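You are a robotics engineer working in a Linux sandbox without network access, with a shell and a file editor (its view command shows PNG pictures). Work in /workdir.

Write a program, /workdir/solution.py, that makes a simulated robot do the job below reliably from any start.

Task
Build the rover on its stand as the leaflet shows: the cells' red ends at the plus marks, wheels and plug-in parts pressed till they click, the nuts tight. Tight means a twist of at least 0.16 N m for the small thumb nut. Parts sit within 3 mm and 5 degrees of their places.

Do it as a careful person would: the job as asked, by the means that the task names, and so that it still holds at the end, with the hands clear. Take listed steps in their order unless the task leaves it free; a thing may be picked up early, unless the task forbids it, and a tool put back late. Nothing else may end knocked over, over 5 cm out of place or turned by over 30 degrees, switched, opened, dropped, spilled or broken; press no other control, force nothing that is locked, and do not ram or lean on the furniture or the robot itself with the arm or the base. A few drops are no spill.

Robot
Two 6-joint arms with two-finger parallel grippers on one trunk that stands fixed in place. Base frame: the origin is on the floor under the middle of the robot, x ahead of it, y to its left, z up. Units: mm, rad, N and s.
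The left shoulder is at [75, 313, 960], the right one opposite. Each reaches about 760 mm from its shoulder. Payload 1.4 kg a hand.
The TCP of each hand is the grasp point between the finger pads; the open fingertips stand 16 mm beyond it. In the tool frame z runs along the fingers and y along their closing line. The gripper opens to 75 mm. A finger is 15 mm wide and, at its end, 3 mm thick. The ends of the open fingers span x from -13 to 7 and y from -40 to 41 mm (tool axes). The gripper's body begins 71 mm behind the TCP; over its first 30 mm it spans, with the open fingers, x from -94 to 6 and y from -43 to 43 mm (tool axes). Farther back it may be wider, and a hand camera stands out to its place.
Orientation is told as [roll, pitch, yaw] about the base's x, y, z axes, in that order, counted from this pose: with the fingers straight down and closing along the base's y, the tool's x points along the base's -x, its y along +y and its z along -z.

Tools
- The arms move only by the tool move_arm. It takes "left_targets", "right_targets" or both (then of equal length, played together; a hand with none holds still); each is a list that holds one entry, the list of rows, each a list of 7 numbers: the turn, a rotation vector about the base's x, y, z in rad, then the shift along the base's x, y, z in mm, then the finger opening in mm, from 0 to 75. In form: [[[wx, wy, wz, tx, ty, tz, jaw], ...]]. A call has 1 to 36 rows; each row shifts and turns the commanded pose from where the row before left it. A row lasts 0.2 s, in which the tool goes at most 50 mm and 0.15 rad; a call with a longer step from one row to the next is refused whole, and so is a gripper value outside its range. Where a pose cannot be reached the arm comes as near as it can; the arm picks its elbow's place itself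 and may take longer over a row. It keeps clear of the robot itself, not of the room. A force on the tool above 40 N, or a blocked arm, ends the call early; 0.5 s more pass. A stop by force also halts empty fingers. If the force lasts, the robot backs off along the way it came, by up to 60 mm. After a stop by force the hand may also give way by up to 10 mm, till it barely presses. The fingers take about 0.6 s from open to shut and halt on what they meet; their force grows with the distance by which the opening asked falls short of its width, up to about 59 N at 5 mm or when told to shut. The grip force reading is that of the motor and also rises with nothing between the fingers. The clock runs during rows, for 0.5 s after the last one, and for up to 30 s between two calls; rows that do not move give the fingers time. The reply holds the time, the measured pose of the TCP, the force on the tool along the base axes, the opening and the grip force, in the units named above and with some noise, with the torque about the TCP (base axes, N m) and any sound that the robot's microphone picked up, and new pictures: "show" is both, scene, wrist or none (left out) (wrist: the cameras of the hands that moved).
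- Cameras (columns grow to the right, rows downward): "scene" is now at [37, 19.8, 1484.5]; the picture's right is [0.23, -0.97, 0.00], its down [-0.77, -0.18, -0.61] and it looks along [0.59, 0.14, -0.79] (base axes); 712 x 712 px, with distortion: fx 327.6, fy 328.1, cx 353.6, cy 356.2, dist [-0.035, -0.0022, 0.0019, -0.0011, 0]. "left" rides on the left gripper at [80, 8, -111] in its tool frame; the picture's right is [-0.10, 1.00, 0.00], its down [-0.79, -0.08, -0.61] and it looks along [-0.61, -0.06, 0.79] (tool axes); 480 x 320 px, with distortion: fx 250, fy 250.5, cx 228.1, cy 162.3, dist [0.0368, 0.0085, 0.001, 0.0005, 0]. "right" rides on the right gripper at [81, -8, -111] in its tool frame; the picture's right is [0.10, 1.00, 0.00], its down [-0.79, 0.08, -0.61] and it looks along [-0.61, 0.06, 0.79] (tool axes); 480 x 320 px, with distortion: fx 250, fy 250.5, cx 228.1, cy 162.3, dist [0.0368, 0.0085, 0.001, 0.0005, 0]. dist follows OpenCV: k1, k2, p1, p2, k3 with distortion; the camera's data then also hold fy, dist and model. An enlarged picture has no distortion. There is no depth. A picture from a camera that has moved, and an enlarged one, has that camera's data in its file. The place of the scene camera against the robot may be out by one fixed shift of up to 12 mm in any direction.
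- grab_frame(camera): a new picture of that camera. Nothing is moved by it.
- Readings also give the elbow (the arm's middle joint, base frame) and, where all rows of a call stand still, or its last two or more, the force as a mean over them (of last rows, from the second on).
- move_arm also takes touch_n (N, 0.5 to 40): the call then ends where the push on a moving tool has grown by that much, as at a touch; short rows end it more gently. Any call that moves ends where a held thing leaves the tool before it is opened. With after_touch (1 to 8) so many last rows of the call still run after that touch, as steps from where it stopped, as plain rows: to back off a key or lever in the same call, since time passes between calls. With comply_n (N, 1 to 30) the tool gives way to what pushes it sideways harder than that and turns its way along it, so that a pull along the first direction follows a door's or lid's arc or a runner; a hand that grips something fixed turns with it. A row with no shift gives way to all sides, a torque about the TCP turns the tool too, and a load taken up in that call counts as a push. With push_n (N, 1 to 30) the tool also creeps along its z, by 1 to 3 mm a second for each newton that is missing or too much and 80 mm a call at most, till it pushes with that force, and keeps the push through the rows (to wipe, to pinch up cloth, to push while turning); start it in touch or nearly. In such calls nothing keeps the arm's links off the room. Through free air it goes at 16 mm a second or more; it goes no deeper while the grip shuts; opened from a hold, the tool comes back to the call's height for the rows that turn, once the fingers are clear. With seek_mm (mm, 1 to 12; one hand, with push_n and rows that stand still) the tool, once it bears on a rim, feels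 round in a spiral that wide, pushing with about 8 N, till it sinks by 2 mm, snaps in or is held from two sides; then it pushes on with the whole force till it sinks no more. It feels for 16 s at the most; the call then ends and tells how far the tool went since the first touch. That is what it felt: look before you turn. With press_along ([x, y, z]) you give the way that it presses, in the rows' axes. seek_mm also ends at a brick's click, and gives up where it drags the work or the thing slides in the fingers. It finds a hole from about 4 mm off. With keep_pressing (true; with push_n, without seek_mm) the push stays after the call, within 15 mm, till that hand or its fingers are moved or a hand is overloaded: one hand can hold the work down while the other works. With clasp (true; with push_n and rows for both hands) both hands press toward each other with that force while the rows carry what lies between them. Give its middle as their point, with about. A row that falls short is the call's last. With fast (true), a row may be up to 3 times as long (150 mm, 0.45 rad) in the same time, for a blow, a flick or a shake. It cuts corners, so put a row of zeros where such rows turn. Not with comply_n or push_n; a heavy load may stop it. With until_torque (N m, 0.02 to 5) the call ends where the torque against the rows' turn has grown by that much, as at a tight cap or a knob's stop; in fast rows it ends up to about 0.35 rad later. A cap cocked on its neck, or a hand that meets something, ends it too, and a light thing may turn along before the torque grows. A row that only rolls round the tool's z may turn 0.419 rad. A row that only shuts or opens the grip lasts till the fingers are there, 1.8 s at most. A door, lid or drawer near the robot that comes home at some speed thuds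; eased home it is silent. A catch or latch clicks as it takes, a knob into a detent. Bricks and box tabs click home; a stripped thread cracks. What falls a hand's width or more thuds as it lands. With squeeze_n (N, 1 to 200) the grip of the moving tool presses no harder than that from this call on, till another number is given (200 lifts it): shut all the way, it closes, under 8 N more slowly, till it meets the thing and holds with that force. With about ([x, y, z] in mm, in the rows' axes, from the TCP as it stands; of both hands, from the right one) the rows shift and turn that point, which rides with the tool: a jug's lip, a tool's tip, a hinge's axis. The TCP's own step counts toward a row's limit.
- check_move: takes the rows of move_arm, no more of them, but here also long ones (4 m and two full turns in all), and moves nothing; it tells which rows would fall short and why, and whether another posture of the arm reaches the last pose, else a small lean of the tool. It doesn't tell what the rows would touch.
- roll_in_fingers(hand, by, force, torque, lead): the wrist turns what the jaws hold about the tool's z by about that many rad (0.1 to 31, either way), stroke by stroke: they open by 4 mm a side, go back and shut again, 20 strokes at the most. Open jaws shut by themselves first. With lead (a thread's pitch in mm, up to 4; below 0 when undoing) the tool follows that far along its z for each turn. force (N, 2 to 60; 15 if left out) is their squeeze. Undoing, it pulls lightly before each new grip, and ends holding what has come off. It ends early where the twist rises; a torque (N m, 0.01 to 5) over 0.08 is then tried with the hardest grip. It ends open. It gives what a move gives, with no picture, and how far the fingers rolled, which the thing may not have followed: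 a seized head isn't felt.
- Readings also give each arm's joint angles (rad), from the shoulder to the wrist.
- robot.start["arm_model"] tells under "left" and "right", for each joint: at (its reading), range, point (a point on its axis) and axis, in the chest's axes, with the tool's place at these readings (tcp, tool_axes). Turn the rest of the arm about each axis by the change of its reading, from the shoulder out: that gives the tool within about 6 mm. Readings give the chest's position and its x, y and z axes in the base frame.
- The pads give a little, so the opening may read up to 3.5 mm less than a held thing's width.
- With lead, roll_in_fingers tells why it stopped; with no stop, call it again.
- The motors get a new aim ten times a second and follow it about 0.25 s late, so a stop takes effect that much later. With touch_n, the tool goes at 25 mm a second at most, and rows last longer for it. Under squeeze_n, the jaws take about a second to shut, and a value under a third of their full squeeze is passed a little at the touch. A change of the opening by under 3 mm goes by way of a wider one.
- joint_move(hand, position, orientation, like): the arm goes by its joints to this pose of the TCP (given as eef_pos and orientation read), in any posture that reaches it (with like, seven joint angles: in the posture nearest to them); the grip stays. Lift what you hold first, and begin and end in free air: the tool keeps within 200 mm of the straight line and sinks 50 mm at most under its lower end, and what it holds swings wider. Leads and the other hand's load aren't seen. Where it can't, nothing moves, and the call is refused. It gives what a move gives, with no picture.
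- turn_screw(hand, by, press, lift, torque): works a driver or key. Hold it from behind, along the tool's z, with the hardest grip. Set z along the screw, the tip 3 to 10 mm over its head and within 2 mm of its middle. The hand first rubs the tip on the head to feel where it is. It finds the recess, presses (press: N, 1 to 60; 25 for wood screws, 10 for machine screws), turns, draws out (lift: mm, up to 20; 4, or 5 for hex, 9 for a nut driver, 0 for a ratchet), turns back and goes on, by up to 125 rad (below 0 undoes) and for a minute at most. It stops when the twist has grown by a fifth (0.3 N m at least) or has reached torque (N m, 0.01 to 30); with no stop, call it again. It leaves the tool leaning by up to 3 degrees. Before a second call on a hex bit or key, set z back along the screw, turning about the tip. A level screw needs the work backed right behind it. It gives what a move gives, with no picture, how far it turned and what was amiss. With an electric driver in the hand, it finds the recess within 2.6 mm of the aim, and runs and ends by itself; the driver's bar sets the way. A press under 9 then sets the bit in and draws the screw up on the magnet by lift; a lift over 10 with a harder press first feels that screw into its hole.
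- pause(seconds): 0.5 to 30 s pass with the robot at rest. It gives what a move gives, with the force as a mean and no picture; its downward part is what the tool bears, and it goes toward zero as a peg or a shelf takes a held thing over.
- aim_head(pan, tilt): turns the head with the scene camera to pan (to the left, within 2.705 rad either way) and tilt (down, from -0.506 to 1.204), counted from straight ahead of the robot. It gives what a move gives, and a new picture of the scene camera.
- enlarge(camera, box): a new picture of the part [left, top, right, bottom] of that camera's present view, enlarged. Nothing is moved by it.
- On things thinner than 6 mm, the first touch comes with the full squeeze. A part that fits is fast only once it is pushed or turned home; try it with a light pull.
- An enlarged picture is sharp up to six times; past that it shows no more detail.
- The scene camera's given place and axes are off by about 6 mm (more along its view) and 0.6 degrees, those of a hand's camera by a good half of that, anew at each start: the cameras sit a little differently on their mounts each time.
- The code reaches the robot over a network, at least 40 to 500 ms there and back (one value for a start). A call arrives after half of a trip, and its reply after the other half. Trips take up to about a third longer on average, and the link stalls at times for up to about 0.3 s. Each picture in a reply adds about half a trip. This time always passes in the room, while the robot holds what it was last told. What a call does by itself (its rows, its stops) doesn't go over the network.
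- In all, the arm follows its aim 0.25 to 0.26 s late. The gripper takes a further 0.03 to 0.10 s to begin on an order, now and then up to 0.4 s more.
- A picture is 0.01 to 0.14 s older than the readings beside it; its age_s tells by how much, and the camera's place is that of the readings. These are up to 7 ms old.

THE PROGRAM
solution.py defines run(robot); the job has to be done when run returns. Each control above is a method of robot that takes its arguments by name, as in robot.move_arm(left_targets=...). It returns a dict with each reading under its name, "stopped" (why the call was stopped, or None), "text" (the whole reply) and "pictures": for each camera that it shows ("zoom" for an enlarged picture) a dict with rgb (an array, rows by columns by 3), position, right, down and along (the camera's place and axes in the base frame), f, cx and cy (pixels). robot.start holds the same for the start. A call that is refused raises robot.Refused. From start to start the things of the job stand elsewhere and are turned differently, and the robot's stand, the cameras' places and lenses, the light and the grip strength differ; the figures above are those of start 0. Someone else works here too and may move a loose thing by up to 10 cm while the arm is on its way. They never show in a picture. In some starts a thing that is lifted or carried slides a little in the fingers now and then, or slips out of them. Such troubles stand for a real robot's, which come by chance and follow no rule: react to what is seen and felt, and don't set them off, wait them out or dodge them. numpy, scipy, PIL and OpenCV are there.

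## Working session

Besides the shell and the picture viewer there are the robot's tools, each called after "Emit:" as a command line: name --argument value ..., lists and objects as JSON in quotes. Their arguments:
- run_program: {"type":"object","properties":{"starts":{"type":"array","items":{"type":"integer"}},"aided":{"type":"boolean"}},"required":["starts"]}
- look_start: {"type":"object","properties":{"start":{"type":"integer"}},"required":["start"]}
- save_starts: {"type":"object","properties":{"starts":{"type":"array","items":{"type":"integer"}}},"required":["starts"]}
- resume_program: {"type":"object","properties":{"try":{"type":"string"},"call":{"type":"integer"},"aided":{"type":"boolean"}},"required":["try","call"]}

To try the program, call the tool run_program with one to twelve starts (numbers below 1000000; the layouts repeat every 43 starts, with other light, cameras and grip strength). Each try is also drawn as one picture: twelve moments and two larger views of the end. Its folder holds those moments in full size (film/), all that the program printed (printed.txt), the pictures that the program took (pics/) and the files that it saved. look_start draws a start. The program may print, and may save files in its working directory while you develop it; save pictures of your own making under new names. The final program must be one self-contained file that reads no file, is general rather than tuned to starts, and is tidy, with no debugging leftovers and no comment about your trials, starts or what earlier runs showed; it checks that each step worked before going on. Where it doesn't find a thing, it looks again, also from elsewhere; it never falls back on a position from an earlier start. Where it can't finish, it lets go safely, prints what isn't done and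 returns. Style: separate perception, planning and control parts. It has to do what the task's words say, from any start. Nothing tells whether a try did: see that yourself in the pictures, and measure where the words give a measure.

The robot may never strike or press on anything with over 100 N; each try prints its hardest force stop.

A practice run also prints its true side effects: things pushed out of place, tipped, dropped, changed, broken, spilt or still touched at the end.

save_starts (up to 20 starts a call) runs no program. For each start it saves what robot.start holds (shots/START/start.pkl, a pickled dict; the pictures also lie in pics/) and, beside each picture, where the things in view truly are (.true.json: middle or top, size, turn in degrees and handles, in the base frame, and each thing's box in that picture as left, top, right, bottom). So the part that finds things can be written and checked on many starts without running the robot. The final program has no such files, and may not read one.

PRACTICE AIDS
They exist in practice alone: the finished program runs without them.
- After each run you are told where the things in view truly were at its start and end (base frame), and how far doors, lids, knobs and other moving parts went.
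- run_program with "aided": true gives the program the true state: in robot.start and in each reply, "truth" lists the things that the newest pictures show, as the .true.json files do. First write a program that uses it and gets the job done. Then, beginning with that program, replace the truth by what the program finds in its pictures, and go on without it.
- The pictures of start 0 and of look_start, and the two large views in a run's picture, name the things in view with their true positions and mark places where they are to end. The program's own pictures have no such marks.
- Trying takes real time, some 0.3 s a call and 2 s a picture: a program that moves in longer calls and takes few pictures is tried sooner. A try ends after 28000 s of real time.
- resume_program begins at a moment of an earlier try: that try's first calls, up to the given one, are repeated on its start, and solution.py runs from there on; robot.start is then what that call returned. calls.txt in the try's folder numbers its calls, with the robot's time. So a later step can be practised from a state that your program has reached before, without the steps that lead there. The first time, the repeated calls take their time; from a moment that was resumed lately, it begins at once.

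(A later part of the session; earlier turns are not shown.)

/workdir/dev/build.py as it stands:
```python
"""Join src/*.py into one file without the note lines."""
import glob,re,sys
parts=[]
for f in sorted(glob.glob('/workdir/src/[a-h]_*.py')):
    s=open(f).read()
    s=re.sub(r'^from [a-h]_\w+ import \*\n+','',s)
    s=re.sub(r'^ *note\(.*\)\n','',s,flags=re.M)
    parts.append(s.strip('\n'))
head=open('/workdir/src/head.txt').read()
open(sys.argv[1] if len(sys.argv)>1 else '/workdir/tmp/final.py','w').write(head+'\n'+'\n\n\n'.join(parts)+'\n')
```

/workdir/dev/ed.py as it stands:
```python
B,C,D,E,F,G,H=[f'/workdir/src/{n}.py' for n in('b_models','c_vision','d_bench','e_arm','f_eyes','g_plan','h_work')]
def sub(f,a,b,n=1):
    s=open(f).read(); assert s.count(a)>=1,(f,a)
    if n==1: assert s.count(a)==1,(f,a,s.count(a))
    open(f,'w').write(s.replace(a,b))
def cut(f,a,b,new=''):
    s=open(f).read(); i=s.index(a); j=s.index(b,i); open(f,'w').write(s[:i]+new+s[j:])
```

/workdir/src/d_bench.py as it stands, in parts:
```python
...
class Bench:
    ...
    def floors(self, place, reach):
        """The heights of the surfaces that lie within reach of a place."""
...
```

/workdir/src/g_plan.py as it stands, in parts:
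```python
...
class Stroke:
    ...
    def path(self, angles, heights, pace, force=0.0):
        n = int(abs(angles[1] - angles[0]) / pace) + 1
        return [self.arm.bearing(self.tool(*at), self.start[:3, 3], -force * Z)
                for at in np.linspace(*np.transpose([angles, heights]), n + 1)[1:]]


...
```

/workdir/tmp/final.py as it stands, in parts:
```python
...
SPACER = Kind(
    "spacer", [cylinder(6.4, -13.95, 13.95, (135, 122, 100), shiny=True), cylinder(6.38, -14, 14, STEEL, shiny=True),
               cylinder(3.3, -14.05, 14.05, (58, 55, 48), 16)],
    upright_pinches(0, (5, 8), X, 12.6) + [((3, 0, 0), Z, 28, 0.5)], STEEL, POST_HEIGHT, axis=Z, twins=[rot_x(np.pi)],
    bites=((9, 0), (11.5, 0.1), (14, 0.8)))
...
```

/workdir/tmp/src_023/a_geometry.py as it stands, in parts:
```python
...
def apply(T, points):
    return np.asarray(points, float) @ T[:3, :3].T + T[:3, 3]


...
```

```bash
cd /workdir && cp tmp/d_before.py src/d_bench.py && cat src/f_eyes.py
```

```text
from e_arm import *


# ======================================================================
# Perception: looking with the hands' cameras
# ======================================================================

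def spun_like(kind, at, like):
    """The pose of a part, spun about its axis if it is round, so that it comes nearest to another pose."""
    if kind.axis is None:
        return at
    tilt = Rotation.align_vectors([at[:3, :3] @ kind.axis], [like[:3, :3] @ kind.axis])[0].as_matrix()
    return pose(at[:3, 3], tilt @ like[:3, :3])


def turned_like(kind, at, like):
    """Of the poses in which a part fills the same space, the one that is nearest to another pose."""
    return min((spun_like(kind, at @ pose(axes=twin), like) for twin in kind.twins), key=lambda T: length(difference(T, like)[:3]))


def is_near(at, goal, way, degrees):
    miss = difference(at, goal)
    return length(miss[3:]) < way and length(miss[:3]) < np.radians(degrees)


def hand_bodies(arm, frame, riding, weight=0):
    """The fingers and the palm; frame is the tool's pose."""
    return [Body(FINGERS[s], frame @ pose((0, s * arm.width / 2, 0)), riding=riding, weight=weight)
            for s in (1, -1)] + [Body(PALM, frame, riding=riding, weight=0)]


class Sight:
    """What a hand's camera shows now, with an enlargement round one part. It also teaches the arm where it is."""

    def __init__(self, arm, bench, part, loosenings):
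        self.arm, self.bench, self.part = arm, bench, part
        if arm.load is not None:
            arm.load.pose = arm.pose @ arm.hold
        self.views = [self.picture(arm.robot.grab_frame(camera=arm.name), arm.name)]
        if part is not None:
            self.enlarge(part)
        arm.calibration.arrive(arm.q)
        self.hand = hand_bodies(arm, inverse(arm.mount), True)
        self.sure = self.place_camera(loosenings)
        self.camera = arm.pose @ arm.mount

    def picture(self, reply, name):
        self.arm.read(reply)
        return View(reply["pictures"][name])

    def enlarge(self, part):
        seen = apply(inverse(self.arm.pose @ self.arm.mount) @ part.pose, part.shape.points)
        pixels, size = self.views[0].pixels(seen), self.views[0].size
        span = size * np.clip(np.max((np.ptp(pixels, axis=0) + 50) / size), 0.33, 0.6)
        corner = np.clip((pixels.min(axis=0) + pixels.max(axis=0) - span) / 2, 0, size - span)
        reply = self.arm.robot.enlarge(camera=self.arm.name, box=[int(v) for v in (*corner, *(corner + span))])
        self.views[1:] = [self.picture(reply, "zoom")]

    def place_camera(self, loosenings):
        """Fit the camera to the known things, within ever wider bounds; tell whether they bear it out."""
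        arm, bench = self.arm, self.bench
        guess, doubt = arm.pose @ arm.mount, arm.calibration.doubt
        bodies = [Body(b.shape, b.pose, weight=b.weight) for b in bench.fixtures()] + self.hand
        bodies += [Body(p.shape, p.pose, weight=0 if p is self.part or p.rough else 0.5) for p in bench.parts if p is not arm.load]
        if arm.load is not None:
            bodies.append(Body(arm.load.shape, inverse(arm.mount) @ arm.hold, riding=True, weight=0))
        for times in loosenings:
            arm.calibration.loosen(times)
            expected = arm.calibration.spread(arm.q, guess[:3, 3])
            reach = 1.8 * self.views[0].f * np.sqrt(np.trace(expected[:3, :3]) + np.trace(expected[3:, 3:]) / 200 ** 2)
            coarse = Fit(self.views[:1], guess, expected, bodies)
            coarse.slide(np.clip(reach, 10, 50)).refine((24, 16, 16, 12, 6) if reach > 50 else (16, 12, 6) if reach > 16 else (8, 4))
            fit = Fit(self.views, guess, expected, bodies)
            fit.eye.pose = coarse.camera
            fit.refine((5, 3, 2))
            if fit.eye.support > 0.45 + 0.01 * times and fit.eye.count > 40 + 15 * times:
                note("  look", arm.name[0], difference(fit.camera, guess), fit.eye.support, fit.eye.count, times or "")
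                arm.calibration.learn(arm.q, arm.mount, fit.camera, fit.eye.doubt)
                return True
        note("  look FAILED", arm.name[0], difference(fit.camera, guess), fit.eye.support, fit.eye.count)
        arm.calibration.doubt = doubt
        return False

    def fit(self, at, freedom, reaches=(8, 4)):
        """The part's body, fitted from a pose within some freedom."""
        kind = self.part.kind
        body = Body(kind.shape, at, freedom)
        bodies = [body] + hiding(self.bench.bodies([self.part]), apply(at, kind.middle), 120) + self.hand
        fit = Fit(self.views, self.camera, None, bodies)
        Fit(self.views[:1], self.camera, None, bodies).refine(reaches)
        fit.refine((6, 4, 3, 2))
        body.pose = spun_like(kind, body.pose, at)
        return body

    def either_way_up(self, nut):
        """The better reading of a nut's body; from above, one that lies collar up also shows all the edges of an upright one."""
        over = self.fit(nut.pose @ pose(axes=rot_x(np.pi)), nut.spread)
        return max(nut, over, key=lambda b: b.support + 0.1 * (b.pose[2, 2] < 0 and b.support > 0.7))

    def toppled(self, at):
        """The part's body, fitted as having been tipped from a pose in one way after another."""
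        tips = [np.r_[rot_z(way) @ X * angle, 5 * angle * Z] for way in np.arange(8) * np.pi / 4 for angle in (0.35, 0.8)]
        bodies = [self.fit(nudged(at, tip), spread(10, 3), (16, 8, 4)) for tip in tips]
        for keep in (5, 3):
            bodies = [self.fit(b.pose, spread(10, 4)) for b in sorted(bodies, key=lambda b: -b.support)[:keep]]
        return bodies

    def search(self):
        """A search in this view, for which the part in question is not on the bench."""
        bench = copy.copy(self.bench)
        bench.parts = [p for p in bench.parts if p is not self.part]
        return Search(self.views[0], self.camera, bench, self.hand)


class Eyes:
    """Keeps the bench, the held parts and the arms' calibrations up to date."""

    BACKDROP = Shape([box(-3000, 3000, -3000, 3000, 1000, 1001, (125, 120, 100), plain=True, shiny=True)])

    def __init__(self, robot):
        self.survey = Survey(robot)
        self.bench, view = self.survey.run()
        Search(view, self.survey.camera, self.bench).complete()

    def review(self):
        """Go over the bench again with the head's camera."""
        view = self.survey.again(self.bench)
        Search(view, self.survey.camera, self.bench).complete()

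    def look(self, arm, part=None):
        """A sight; if the camera cannot be placed in it, a second one for which the arm has been given time to come to rest."""
        sight = Sight(arm, self.bench, part, (0, 5))
        if sight.sure:
            return sight
        arm.read(arm.robot.pause(seconds=1))
        return Sight(arm, self.bench, part, (0, 12))

    def scan(self, arm):
        """Look with a hand's camera for the parts that the bench lacks."""
        sight = self.look(arm)
        if sight.sure:
            Search(sight.views[0], sight.camera, self.bench, sight.hand).complete()

    def find_mount(self, arm, doubt):
        """Tell from the fingers where the camera sits on the hand; returns the doubt that is left."""
        view = View(arm.robot.grab_frame(camera=arm.name)["pictures"][arm.name])
        bodies = hand_bodies(arm, np.eye(4), False, 1) + [Body(self.BACKDROP, arm.mount, weight=0)]
        fit = Fit([view], arm.mount, doubt, bodies).refine((20, 12, 6, 3))
        if fit.eye.support < 0.5:
            return doubt
        arm.mount = fit.camera
        return 2 * fit.eye.doubt

    def locate(self, arm, part):
        """Note how a loose part lies, searching round its last place if need be."""
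        sight = self.look(arm, part)
        readings = [(sight.fit(part.pose, part.freedom), part.level)]
        if part.rough or readings[0][0].support < 0.6:
            others = sight.search().candidates(part.kind, lambda place: length((place - part.middle)[:2]) < 140)[:5]
            if others and length(others[0].middle - part.middle) > 12:
                sight.enlarge(others[0])
            readings += [(sight.fit(p.pose, p.freedom), p.level) for p in others]
        body, level = max(readings, key=lambda r: r[0].support + 0.06 * r[1] + 0.03 * (r is readings[0]))
        if body.support < (0.75 if len(self.bench.floors(apply(body.pose, part.kind.middle), part.kind.radius)) > 1 else 0.55):
            leaning = max(sight.toppled(body.pose), key=lambda b: b.support * (b.count > 40))
            if leaning.support > max(0.75, body.support + 0.12):
                body, level = leaning, False
        if part.kind is NUT and abs(body.pose[2, 2]) > 0.9:
            body = sight.either_way_up(body)
        note("locate", part.kind.name, difference(body.pose, part.pose), level, [round(r[0].support, 2) for r in readings], body.count)
        if body.support < (0.3 if not part.rough or part.merit > Part.SURE else 0.7 if 0 < part.merit < Part.LIKELY else 0.5):
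            if body.count < 25 and not part.rough:
                arm.shunned.append((arm.pose, 2.0))
                part.rough = True
                raise Trouble(f"the {part.kind.name} is hidden from the {arm.name} hand's camera")
            self.bench.lose(part)
            raise Trouble(f"the {part.kind.name} is not where it was")
        part.pose, part.level, part.rough, part.merit = turned_like(part.kind, body.pose, part.pose), level, False, 0.0
        sunk = self.bench.floors(part.middle, 0)[0] - apply(part.pose, part.shape.points)[:, 2].min()
        part.pose = shifted(part.pose, sunk * (0 < sunk < 1.5) * Z)

    def see_grasped(self, arm, part):
        """Note how a part sits in the fingers that have just shut on it."""
        freedom = spread((1.5, 1.5, 2), 1.5) if part.level else spread(4, 1.5)
        body = self.look(arm, part).fit(part.pose, freedom)
        note("grasped", difference(body.pose, part.pose), body.support, body.count)
        if body.support > 0.3:
            part.pose = body.pose
        arm.load, arm.hold, arm.held_width = part, inverse(arm.pose) @ part.pose, arm.width

    def see_load(self, arm):
        """Note where the hand and its load are, which may have slid or swung between the pads; tell whether both are made out."""
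        sight = self.look(arm, arm.load)
        if not sight.sure:
            return False
        at = arm.pose @ arm.hold
        ray, freedom = unit((at - sight.camera)[:3, 3]), spread(0.6, 0.35)
        if arm.load.kind is SPACER and ray[2] > -0.7:
            freedom[3:, 3:] += 1.5 ** 2 * np.outer(ray, ray)
        body = sight.fit(at, freedom)
        change = difference(body.pose, at)
        moved = length(change[3:]) > 0.7 or length(change[:3]) > 0.025
        if moved or body.support < 0.6:
            pinch, freedom = apply(arm.pose, PINCH_POINT), spread((1.5, 8, 1.5), (3, 0.4, 3), arm.pose)
            swings = [pose(pinch, turn(arm.pose[:3, 1] * a)) @ pose(-pinch) for a in (0, -0.25, 0.25)[:1 if body.support > 0.6 else 3]]
            slid = max((sight.fit(swing @ at, freedom, (16, 8, 4)) for swing in swings), key=lambda b: b.support)
            note("  slid?", change, body.support, difference(slid.pose, at), slid.support)
            if slid.support > body.support + (-0.02 if moved else 0.08):
                body = slid
        note("hold", difference(inverse(arm.pose) @ body.pose, arm.hold), body.support, body.count)
        if body.support < 0.3 and body.count > 30:
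            return False
        arm.load.pose, arm.hold = body.pose, inverse(arm.pose) @ body.pose
        return True

    def see_left(self, arm, part):
        """Tell whether a part lies where the hand has left it, and a spacer round its post rather than beside that."""
        sight = self.look(arm, part)
        body = sight.fit(part.pose, spread(1.5, (1, 1, 0.5)))
        note("left", difference(body.pose, part.pose), body.support, body.count)
        if part.kind is SPACER and part.seat:
            for angle in np.arange(6) * np.pi / 3:
                beside = sight.fit(shifted(part.pose, rot_z(angle) @ X * 9.3), spread(1.5, (2, 2, 0.5)))
                if beside.support > body.support and length((beside.pose - part.pose)[:3, 3]) > 6:
                    body = beside
        there = body.support > 0.35 and is_near(body.pose, part.pose, 2.8, 4.5)
        if not there and body.support > 0.6 and not part.kind.push:
            part.pose = body.pose
        return there

    def see_nut(self, arm, nut):
        """Note how high a nut stands on its post; tell whether it may be there."""
        body = self.look(arm, nut).fit(nut.pose, spread((1, 1, 0), (0.3, 0.3, 1.5)))
        note("nut", difference(body.pose, self.bench.chassis.pose @ nut.seat.pose)[3:], body.support)
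        if body.support > 0.4:
            nut.pose = shifted(nut.pose, Z * (body.pose - nut.pose)[2, 3])
        return body.support > 0.5 or body.count < 30
```

```bash
cd /workdir && cat src/h_work.py
```

```text
from g_plan import *


# ======================================================================
# Control: taking, placing, pressing and screwing
# ======================================================================

class Hands:
    """Carries out the planner's moves, one arm at a time, and checks each by sight, feel or sound."""

    SQUEEZE, TRIES = 40, 4
    NUT_REST, PITCH = 5.2, 0.8

    def __init__(self, eyes, planner):
        self.eyes, self.planner, self.bench, self.busy = eyes, planner, eyes.bench, None

    def use(self, arm):
        """Give the bench to one arm, or to none."""
        if self.busy not in (None, arm):
            self.travel(self.busy, parking(self.busy))
        self.busy = arm

    def travel(self, arm, joints):
        arm.move(route(arm, joints, Terrain(self.bench, [arm.load])))

    def hover(self, arm, tool, rise):
        self.travel(arm, arm.calibration.joints(above(arm, tool, Terrain(self.bench, [arm.load]), rise)))

    def withdraw(self, arm):
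        """Draw the hand up till it stands clear."""
        out = shifted(arm.pose, 20 * (way_out if arm.load is None else way_up)(arm.pose))
        arm.follow(arm.line(out, 5) + arm.line(above(arm, out, Terrain(self.bench, [arm.load]), 0), 15, out))

    def calibrate(self, arm):
        """Learn where the camera sits on the hand and how the joints err."""
        self.use(arm)
        doubt = spread(0.35, 3)
        for joints, opening in self.planner.practice_postures(arm):
            arm.jaw = opening
            arm.follow(route(arm, joints, Terrain(self.bench)), rest=1)
            if opening > 40:
                doubt = self.eyes.find_mount(arm, doubt)
            self.eyes.look(arm)

    def check_reach(self, arm, tool, way):
        """Shun a pose if the robot's own body may be in the way there or on the way in."""
        tool = shifted(tool, -4 * X)
        if not arm.can_reach([shifted(tool, way + 25 * Z), shifted(tool, way), tool]):
            arm.shunned.append((tool, 8.0))
            raise Trouble("the robot's body is in the way")

    def visit(self, carry):
        """Bring the open hand over the part that it is to take, and see how that lies."""
        arm, tool = carry.arm, carry.start @ carry.grasp
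        self.use(arm)
        self.check_reach(arm, tool, 25 * way_out(tool))
        self.check_reach(arm, carry.goal @ carry.grasp, (carry.part.kind.depth + 6) * carry.entry)
        carry.part.pose, arm.jaw = carry.start, carry.opening
        self.hover(arm, shifted(tool, 25 * way_out(tool)), 10)
        self.eyes.locate(arm, carry.part)

    def straddle(self, arm, part, grasp, see):
        """Lower the open fingers round a part; see is the way to look at it from close by."""
        tool = part.pose @ grasp
        out = way_out(tool)
        rise = 4 + np.max((apply(part.pose, part.shape.points) - apply(tool, 16 * Z)) @ out)
        arm.go(shifted(tool, rise * out), 8)
        see(arm, part)
        if not is_near(part.pose @ grasp, tool, 8, 15):
            raise Trouble(f"the {part.kind.name} has been moved")
        tool = part.pose @ grasp
        arm.settle(shifted(tool, rise * out), out, 1.5)
        arm.go(tool, 4, free=False)
        note("down", difference(arm.pose, tool))
        if not is_near(arm.pose, tool, 5.5, 3):
            arm.shunned.append((tool, 1.0))
            raise Trouble(f"the fingers do not get round the {part.kind.name}")
        arm.take_stock()
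        arm.settle(tool, 0 * out, 1.4, 2)

    def take(self, carry):
        arm, part = carry.arm, carry.part
        self.straddle(arm, part, carry.grasp, self.eyes.locate)
        before = arm.pose
        arm.grip(0, self.SQUEEZE, rest=2)
        note("shut", arm.width, carry.width, difference(arm.pose, part.pose @ carry.grasp), difference(arm.pose, before))
        if not -3.5 < arm.width - carry.width < 2.5 or (arm.pose - part.pose @ carry.grasp)[2, 3] > 3.2:
            arm.shunned.append((before, 1.0))
            arm.grip(carry.opening, rest=1)
            part.rough = True
            raise Trouble(f"the fingers have not shut on the {part.kind.name} as they should")
        closing = arm.pose[:3, 1]
        part.pose = shifted(part.pose, closing * (closing @ (arm.pose @ inverse(carry.grasp) - part.pose)[:3, 3]))
        self.eyes.see_grasped(arm, part)
        if carry.engaged:
            carry.goal = turned_like(part.kind, carry.goal, part.pose)
        else:
            self.lift(carry)

    def lift(self, carry):
        """Lift a part out of its place; if the arm sags too much, the fingers have caught something else along with it."""
        arm, before = carry.arm, carry.arm.pose
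        self.withdraw(arm)
        sag = (arm.calibration.tool(arm.target) - arm.pose)[2, 3]
        note("lifted", sag)
        if sag > (25 if carry.part.kind is MOTOR else 17):
            arm.shunned.append((before, 2.0))
            arm.load, carry.part.rough = None, True
            arm.go(before, 3, rest=1, free=False)
            arm.grip(carry.opening, rest=1)
            raise Trouble(f"the {carry.part.kind.name} does not come free")

    def check_load(self, arm):
        if not self.eyes.see_load(arm):
            raise Trouble(f"the {arm.name} hand's camera does not make out the {arm.load.kind.name} or the bench")

    def deliver(self, carry):
        """Bring the held part into its seat; if it is not bound there or does not go in, rest it on the bench."""
        arm = carry.arm
        if carry.seat:
            if any(self.try_seat(carry, attempt) for attempt in range(self.TRIES)):
                return self.release(carry)
            arm.shunned.append((carry.goal @ carry.grasp, 1.5))
        if (carry.seat or not self.planner.adjust(carry)) and not self.planner.set_down(carry):
            raise Trouble(f"no place is found for the {carry.part.kind.name}")
        self.hover(arm, carry.tool(10), 5)
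        self.eyes.see_load(arm)
        arm.go(carry.tool(5), 6)
        arm.settle(carry.tool(5), Z, 2)
        arm.go(carry.tool(-3), 2, rest=1, free=False)
        self.release(carry)

    def approach(self, carry):
        """Bring the held part before its seat; tell whether it still sits in the fingers as planned."""
        arm, kind, hold = carry.arm, carry.part.kind, carry.arm.hold
        if not self.planner.adjust(carry):
            return False
        if kind is NUT:
            self.planner.first_turn(carry)
        self.hover(arm, carry.tool(kind.depth + 6), 5)
        self.check_load(arm)
        if not is_near(arm.hold, hold, 3, 4):
            return False
        arm.go(carry.tool(kind.depth + 4), 6)
        self.check_load(arm)
        arm.settle(carry.tool(kind.depth + 3), carry.entry, 0.7)
        note("ready", difference(arm.pose, carry.tool(kind.depth + 3)))
        return True

    def try_seat(self, carry, attempt):
        """Tell whether the held part has gone into its seat; if not, it is drawn back."""
        arm, kind, entered = carry.arm, carry.part.kind, carry.engaged
        if not (entered or self.approach(carry)):
            return False
        arm.sounds, carry.engaged = [], True
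        if kind is NUT:
            if self.start_nut(carry, 2 + 0.6 * attempt):
                return True
        elif entered or self.enter(carry, (1.1 + 0.4 * attempt) * (1.6 if kind is SPACER else 1)):
            if self.press_home(carry) if kind.push else self.slide_home(carry):
                return True
        if carry.way_left() < (8 if kind is NUT else kind.depth - 2) and self.is_fast(carry):
            self.press(carry, kind.push + 2)
            return True
        print(f"The {kind.name} has not gone in.")
        arm.go(carry.tool(kind.depth + 6), 4)
        carry.engaged, carry.spot = False, np.zeros(2)
        self.withdraw(arm)
        return False

    def is_fast(self, carry):
        """Tell whether the part stands up to a short pull; a longer one would lift the chassis off its stand."""
        arm, way = carry.arm, max(carry.way_left(), 0)
        for pull in (7, 15) if way > 1.5 else (7,):
            arm.go(carry.tool(way + pull), 2, rest=1, free=False)
            if self.eyes.look(arm).sure and carry.way_left() > way + 2:
                return False
        note("FAST", way, carry.way_left())
        return True

    def lean(self, carry, way):
        """Bring the part to some way short of its goal and let it bear lightly on whatever stops it."""
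        arm, force = carry.arm, carry.gentle_force()
        arm.move(arm.line(carry.tool(way), 2) + [carry.bearing(way, force * k / 3) for k in (1, 2, 3)], rest=1, free=False)
        note("probe", force, difference(arm.pose, carry.tool(0)), carry.part.kind.depth)

    def feel(self, carry, way, radius):
        """Rub the part round in a spiral while it bears lightly on whatever stops it; the aim allows for where it has strayed."""
        force, twist, middle = carry.gentle_force(), 0.015 * (carry.part.kind is DECK), np.clip(-0.7 * carry.aside(), -2, 2)
        spiral = [carry.bearing(way, force, middle + radius * (k + 4) / 28 * np.array([np.cos(k * np.pi / 4), np.sin(k * np.pi / 4)]),
                                twist * np.sin(k / 2)) for k in range(25)]
        carry.arm.move(spiral + [carry.bearing(way, force, middle), carry.bearing(way, force)], rest=1, free=False)
        note("felt", difference(carry.arm.pose, carry.tool(0)))

    def enter(self, carry, pace):
        """Set the part down at one spot after another till it sinks into its seat; tell whether to go on with it.

        A short plug may be in without having sunk noticeably, and the module always is, so they are pressed in any case.
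        """
        arm, kind = carry.arm, carry.part.kind
        rim = kind.depth
        for count, spot in enumerate(carry.spots(pace)[:1 if kind is MODULE else None]):
            if count:
                arm.go(carry.tool(rim + 3), 3)
                carry.spot = spot
                arm.settle(carry.tool(rim + 3), carry.entry, 0.5)
            self.lean(carry, kind.depth - 2)
            if carry.way_left() > rim - 4.5:
                self.feel(carry, kind.depth - 2, 3.5)
            if carry.way_left() < rim - 4.5:
                return True
            rim = max(rim, min(carry.way_left(), kind.depth + 3))
        return kind.depth < 8 and kind.push > 0

    def slide_home(self, carry):
        """Lower a part that needs no push; tell whether it is home or will drop the rest of the way."""
        arm = carry.arm
        drop, aside = {SPACER: (10, 5.5), MOTOR: (2.5, 2.5), DECK: (0, 2.5)}[carry.part.kind]
        arm.go(carry.tool(-3), 3, rest=1, free=False)
        for again in (True, False):
            self.eyes.see_load(arm)
            note("seen", difference(arm.pose @ arm.hold, carry.goal))
            if is_near(arm.pose @ arm.hold, carry.tool(np.clip(carry.way_left(), 0, drop)) @ arm.hold, aside, 3.5):
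                return True
            if not again or length(carry.aside()) > 7:
                return False
            self.feel(carry, -2, 2)
            arm.go(carry.tool(-2), 3, free=False)

    def press(self, carry, force):
        """Push the part straight toward its seat with some force; tell whether it has clicked."""
        arm, way = carry.arm, max(carry.way_left(), 0)
        rising = [carry.bearing(way * (1 - share), force * share) for share in np.linspace(0.2, 1, 9)]
        arm.follow(rising + rising[-1:] * 3 + [carry.bearing(0, force * share) for share in (0.6, 0.3, 0.1, 0)], free=False)
        note("pushed", force, difference(arm.pose, carry.tool(0)))
        return [s for s in arm.sounds if s in ("snap", "pop")][-1:] == ["snap"]

    def press_home(self, carry):
        """Press ever harder till the part clicks; if it is all but home, the fingertips may be what holds it up."""
        rises = [1.5, 2.0] if carry.entry[2] > 0.9 else []
        for more in (0, 4, 8, 11):
            if more and carry.way_left() > carry.part.kind.depth - 1:
                break
            if more and rises and carry.way_left() < 4 and length(carry.aside()) < 3:
                self.grip_higher(carry, rises.pop())
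            elif more:
                self.feel(carry, carry.way_left() - 2, 3.5)
            if self.press(carry, carry.part.kind.push + more):
                return True
        return False

    def grip_higher(self, carry, rise):
        """Shift the fingers up on a part that stands in its seat."""
        arm, before = carry.arm, carry.arm.pose
        arm.load, hold = None, arm.hold
        arm.grip(carry.release, rest=1)
        arm.settle(shifted(before, (rise + 0.4) * Z), 0 * Z, 0.8, 3)
        arm.grip(0, self.SQUEEZE, rest=2)
        arm.load, arm.hold = carry.part, inverse(shifted(before, Z * (arm.pose - before)[2, 3])) @ before @ hold
        note("regrip", difference(arm.pose, before), arm.width)

    def start_nut(self, carry, radius):
        """Set the nut on its post and give it a first turn."""
        arm, way, angle = carry.arm, self.NUT_REST - 1, carry.turn
        self.lean(carry, way)
        self.feel(carry, way, radius)
        turns = np.linspace(0, -angle, int(angle / 0.14) + 2)[1:]
        arm.move([carry.bearing(way, carry.gentle_force(), spin=a) for a in turns] + [carry.bearing(way, 0, spin=-angle)], free=False)
        carry.goal = nudged(carry.goal, np.r_[-angle * Z, 0 * Z])
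        self.eyes.see_load(arm)
        note("seen", difference(arm.pose @ arm.hold, carry.goal))
        return is_near(spun_like(NUT, arm.pose @ arm.hold, carry.goal), shifted(carry.goal, (self.NUT_REST - 0.6) * Z), 2.2, 6)

    def release(self, carry):
        arm, part = carry.arm, carry.part
        screwed = part.kind is NUT and carry.seat is not None
        part.pose, part.seat, part.level, arm.load = shifted(carry.goal, screwed * self.NUT_REST * Z), carry.seat, True, None
        arm.sounds = []
        arm.grip(carry.release, rest=1)
        self.withdraw(arm)
        seen = self.eyes.see_left(arm, part)
        if part.seat and part.kind is WHEEL and not seen:
            self.level_wheel(carry)
        if "pop" in arm.sounds or not (seen or screwed or part.seat and part.kind.push):
            part.seat, part.rough = None, True
            raise Trouble(f"the {part.kind.name} has not stayed where it was put")

    def level_wheel(self, carry):
        """Draw a mounted wheel gently outward, so that its motor drops back if it has ridden up in its bay."""
        arm = carry.arm
        arm.go(shifted(carry.tool(0), 30 * Z), 8)
        arm.settle(shifted(carry.tool(0), 30 * Z), Z, 1.5)
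        arm.go(carry.tool(0), 4, free=False)
        arm.grip(0, 15, rest=2)
        arm.move([carry.bearing(0, -force) for force in (1, 2, 3, 3, 2, 1, 0)], rest=1, free=False)
        arm.grip(carry.release, rest=1)
        self.withdraw(arm)
        note("levelled", self.eyes.see_left(arm, carry.part))

    def put_back(self, carry):
        """Rest whatever the fingers hold, by feel alone, where it was taken."""
        arm, tool = carry.arm, carry.start @ carry.grasp
        try:
            self.withdraw(arm)
            self.hover(arm, tool, 30)
        except (Trouble, Slip):
            tool = shifted(arm.pose, (self.bench.level - arm.pose[2, 3]) * Z)
        arm.load = None
        arm.follow(arm.line(shifted(tool, -5 * Z), 4), free=False, touch_n=5)
        arm.grip(arm.width + 10, rest=1)

    def recover(self, carry):
        """Leave the busy hand empty and clear of the bench; a part that may have entered its seat is let go there."""
        arm = self.busy
        if arm is None:
            return
        if arm.load is not None and carry.engaged:
            arm.load.pose, arm.load.rough, arm.load = shifted(carry.goal, max(carry.way_left(), 0) * carry.entry), True, None
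            arm.grip(carry.release, rest=1)
        elif arm.load is not None:
            part, arm.load = arm.load, None
            arm.grip(0, self.SQUEEZE, rest=3)
            if arm.width > 3:
                arm.load, arm.held_width = part, arm.width
                self.put_back(carry)
            self.bench.lose(part)
        elif arm.jaw == 0 and arm.width > 1:
            arm.grip(arm.width + 9, rest=1)
        if Terrain(self.bench).headroom(apply(arm.pose, carried_points(arm))) < 15:
            self.withdraw(arm)

    def tighten(self, nut):
        """Turn a nut down, stroke by stroke, till it twice stands up to a firm twist."""
        stroke = self.planner.stroke(nut)
        arm, turned, stops = stroke.arm, 0.0, 0
        note("stroke", arm.name, stroke.cost, np.degrees(stroke.angle), np.degrees(np.arccos(-stroke.tool(0, 0)[2, 2])))
        self.use(arm)
        nut.pose, arm.jaw = shifted(stroke.start, stroke.height(nut) * Z), stroke.OPENING
        self.hover(arm, stroke.tool(0, 25), 0)
        self.eyes.see_nut(arm, nut)
        self.straddle(arm, nut, stroke.grasp, self.eyes.see_nut)
        nearly_down = stroke.height(nut) < 2.5
        for count in itertools.count(1):
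            firm = nearly_down or stops > 0 or stroke.height(nut) < 0.4 or turned > 18 * np.pi
            push = 0 if stroke.height(nut) < 3.5 else 1.5 if turned < 4 * np.pi else 4
            angle, stopped = self.turn_nut(stroke, nut, firm, push)
            turned, stops = turned + angle, stops + 1 if stopped else 0
            if stops == 3 or turned > 24 * np.pi:
                break
            if count % 4 == 0:
                self.eyes.see_nut(arm, nut)
            arm.settle(stroke.tool(0, stroke.height(nut)), 0 * Z, 2.5, 2)
        self.withdraw(arm)
        self.eyes.see_nut(arm, nut)
        if stops < 3 or stroke.height(nut) > 1.8:
            arm.shunned.append((stroke.tool(0, 0), 1.5))
            raise Trouble("the nut has not come down tight")

    def turn_nut(self, stroke, nut, firm, push):
        """One stroke there and back; returns the angle turned and whether the twist has stopped it."""
        arm, height = stroke.arm, stroke.height(nut)
        angle, pace, squeeze, torque = (min(stroke.angle, 1.2), 0.04, 45, 0.3) if firm else (stroke.angle, 0.14, 20, 0.2)
        lower = max(height - self.PITCH * angle / (2 * np.pi), 0)
        path = stroke.path((0, angle), (height, lower), pace, push) + [arm.calibration.joints(stroke.tool(angle, lower))]
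        arm.jaw = 0
        stopped = not arm.follow(path, pause=1, free=False, squeeze_n=squeeze, until_torque=torque)
        reached = -difference(arm.pose, stroke.tool(0, height))[2]
        note("turned", firm, arm.width, np.degrees(reached), difference(arm.pose, stroke.tool(reached, lower)), stroke.drift)
        if arm.width < 15:
            self.withdraw(arm)
            arm.grip(stroke.OPENING, rest=1)
            if not self.eyes.see_nut(arm, nut):
                self.bench.lose(nut)
            raise Trouble("the fingers have lost the nut")
        if stopped and "torque" not in arm.halt:
            arm.shunned.append((stroke.tool(reached, 0), 1.5))
            raise Trouble(f"the hand was stopped at the nut: {arm.halt}")
        if not stopped and not firm:
            stroke.drift[:2] += 0.4 * difference(arm.pose, stroke.tool(reached, lower))[3:5]
        nut.pose, arm.jaw = shifted(stroke.start, (height if stopped else lower) * Z), stroke.OPENING
        arm.move(stroke.path((reached, 0), (stroke.height(nut),) * 2, 0.14), pause=1, squeeze_n=200)
        return reached, stopped


# ======================================================================
# The job
# ======================================================================

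class Builder:
    """Goes through the leaflet's steps, and tries again when one has not worked."""

    ATTEMPTS = 18

    def __init__(self, robot):
        self.arms = [Arm(robot, "left"), Arm(robot, "right")]
        for arm in self.arms:
            arm.follow(arm.sweep(parking(arm)))
        self.eyes = Eyes(robot)
        self.bench = self.eyes.bench
        self.planner = Planner(self.bench, self.arms)
        self.hands = Hands(self.eyes, self.planner)
        self.mishaps = (Trouble, Slip, robot.Refused, np.linalg.LinAlgError)
        self.carry = None

    def prepare(self):
        for arm in reversed(self.arms):
            self.hands.calibrate(arm)
        self.scan(self.bench.chassis.pose[:3, 3] + 100 * X)

    def look_down_on(self, place):
        """Bring a hand's camera over a place; returns its arm, or None if neither gets there."""
        lookout = self.planner.lookout(place)
        if lookout is not None:
            arm, tool = lookout
            self.hands.use(arm)
            arm.jaw = WIDEST_JAW
            with contextlib.suppress(Trouble):
                self.hands.travel(arm, arm.calibration.joints(tool))
                return arm
        return None

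    def scan(self, near, kind=None):
        """Look over the bench with the hands' cameras till it lacks no part, or none of one kind."""
        for place in self.planner.scan_places(near):
            if not any(kind in (None, k) for k in self.bench.lacking()):
                return
            arm = self.look_down_on(place)
            if arm is not None:
                self.eyes.scan(arm)

    def find(self, kind):
        """Look for the parts of some kind that have got lost; one at least has to be known."""
        if kind not in self.bench.lacking():
            return
        near = self.carry.part.middle if self.carry else self.bench.chassis.pose[:3, 3]
        self.bench.suspects = []
        self.hands.use(None)
        self.eyes.review()
        self.scan(near, kind)
        for part in sorted(self.bench.suspects, key=lambda p: -p.merit):
            if part.kind is kind and not self.bench.loose(kind):
                self.bench.parts.append(part)
                with contextlib.suppress(Trouble):
                    self.inspect(part)
        if not self.bench.loose(kind):
            self.bench.refuted = []
            raise Trouble(f"the {kind.name} is nowhere to be seen")

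    def inspect(self, part):
        """Look at a loose part from near, as if for the first time."""
        part.rough, arm = True, self.look_down_on(part.middle)
        if arm is None:
            self.bench.lose(part)
        else:
            self.eyes.locate(arm, part)

    def reconsider(self, seat):
        """Look again at the loose parts that belong in a seat or seem to lie in its way."""
        place = (self.bench.chassis.pose @ seat.pose)[:3, 3]
        for part in list(self.bench.parts):
            if part.seat is None and (part.kind is seat.kind or part.rough and length(part.middle - place) < 120):
                self.inspect(part)

    def bring(self, seat):
        """Carry a part to a seat, or one stage nearer to it."""
        self.find(seat.kind)
        try:
            carry = self.carry = self.planner.next_carry(seat)
        except Trouble:
            self.reconsider(seat)
            raise
        note("carry", seat.name, carry)
        self.hands.visit(carry)
        way = self.planner.way_in(carry.part, seat)
        carry.engaged = carry.seat is not None and np.isfinite(way)
        if not seat.kind.push and way < (np.inf if seat.kind is NUT else 2):
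            carry.part.seat = seat
        elif self.planner.confirm(carry):
            self.hands.take(carry)
            self.hands.deliver(carry)
        else:
            carry.arm.shunned.append((carry.start @ carry.grasp, 0.4))

    def mount(self, seat):
        """Tell whether a step has been done."""
        for _ in range(self.ATTEMPTS):
            try:
                if self.bench.mounted(seat) is None:
                    self.bring(seat)
                if self.bench.mounted(seat) is not None:
                    if seat.kind is NUT:
                        self.hands.tighten(self.bench.mounted(seat))
                    return True
            except self.mishaps as mishap:
                print(f"{seat.name}: {mishap}")
                if self.carry:
                    self.carry.shun(0.5)
                with contextlib.suppress(*self.mishaps):
                    self.hands.recover(self.carry)
        return False

    def stand_clear(self):
        for _ in range(3):
            with contextlib.suppress(*self.mishaps):
                self.hands.recover(self.carry)
                return self.hands.use(None)
            self.hands.withdraw(self.hands.busy)


def run(robot):
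    left = list(STEPS)
    try:
        builder = Builder(robot)
        builder.prepare()
        while left and builder.mount(left[0]):
            left.pop(0)
        builder.stand_clear()
    except Trouble as trouble:
        print(f"Stopped: {trouble}.")
    print("Not done: " + ", ".join(seat.name for seat in left) + "." if left else "The rover is built.")
```

```bash
cd /workdir && cat > tmp/e6.py <<'EOF'
import sys; sys.path.insert(0,'dev')
from ed import *
sub(F,'''        if body.support < (0.75 if len(self.bench.floors(apply(body.pose, part.kind.middle), part.kind.radius)) > 1 else 0.55):
''','''        near_edge = len(self.bench.floors(apply(body.pose, part.kind.middle), part.kind.radius)) > 1
        if part.kind is not SPACER and body.support < (0.75 if near_edge else 0.55):
''')
EOF
python3 tmp/e6.py && python3 dev/build.py && python3 dev/lint.py | grep -v "unused local\|in top" | head -40; cat tmp/t_shut.py | head -50
```

```text
unknown attrs {'pause'}
never used set()
long lines 25
import sys,re; sys.path[:0]=['/workdir/dev','/workdir/src']
from replay import *
import replay
quiet(lambda *a:None)
for run in sys.argv[1:]:
    recs=records(run); replay.records=lambda r,recs=recs:recs
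    plans=[r for r in recs if r['what']=='plan']
    log=open(rdir(run)+'/log.txt').read().split('\n')
    for r,nx in zip(plans,[p['n'] for p in plans[1:]]+[1e9]):
        p,seat=planner(run,r['n'])
        try: c=p.next_carry(seat)
        except Trouble as e: continue
        ev=[l.split('!! ')[1][:45] for l in log if '!!' in l and r['n']<int(l.split()[0])<=nx]
        t=Terrain(p.bench,[c.part]); out=[]
        for at in (c.start,c.goal):
            P=apply(at@c.grasp,hand_points(c.width)); out+=[(P[:,2]-t.heights(P,g)).min() for g in (0,1)]
        print(run,r['n'],seat.name,'|',fmt(c).split('from')[0],'| %5.1f %5.1f | %5.1f %5.1f |'%tuple(out),'' if c.seat else 'rest',len(ev),ev[:1],flush=True)
```

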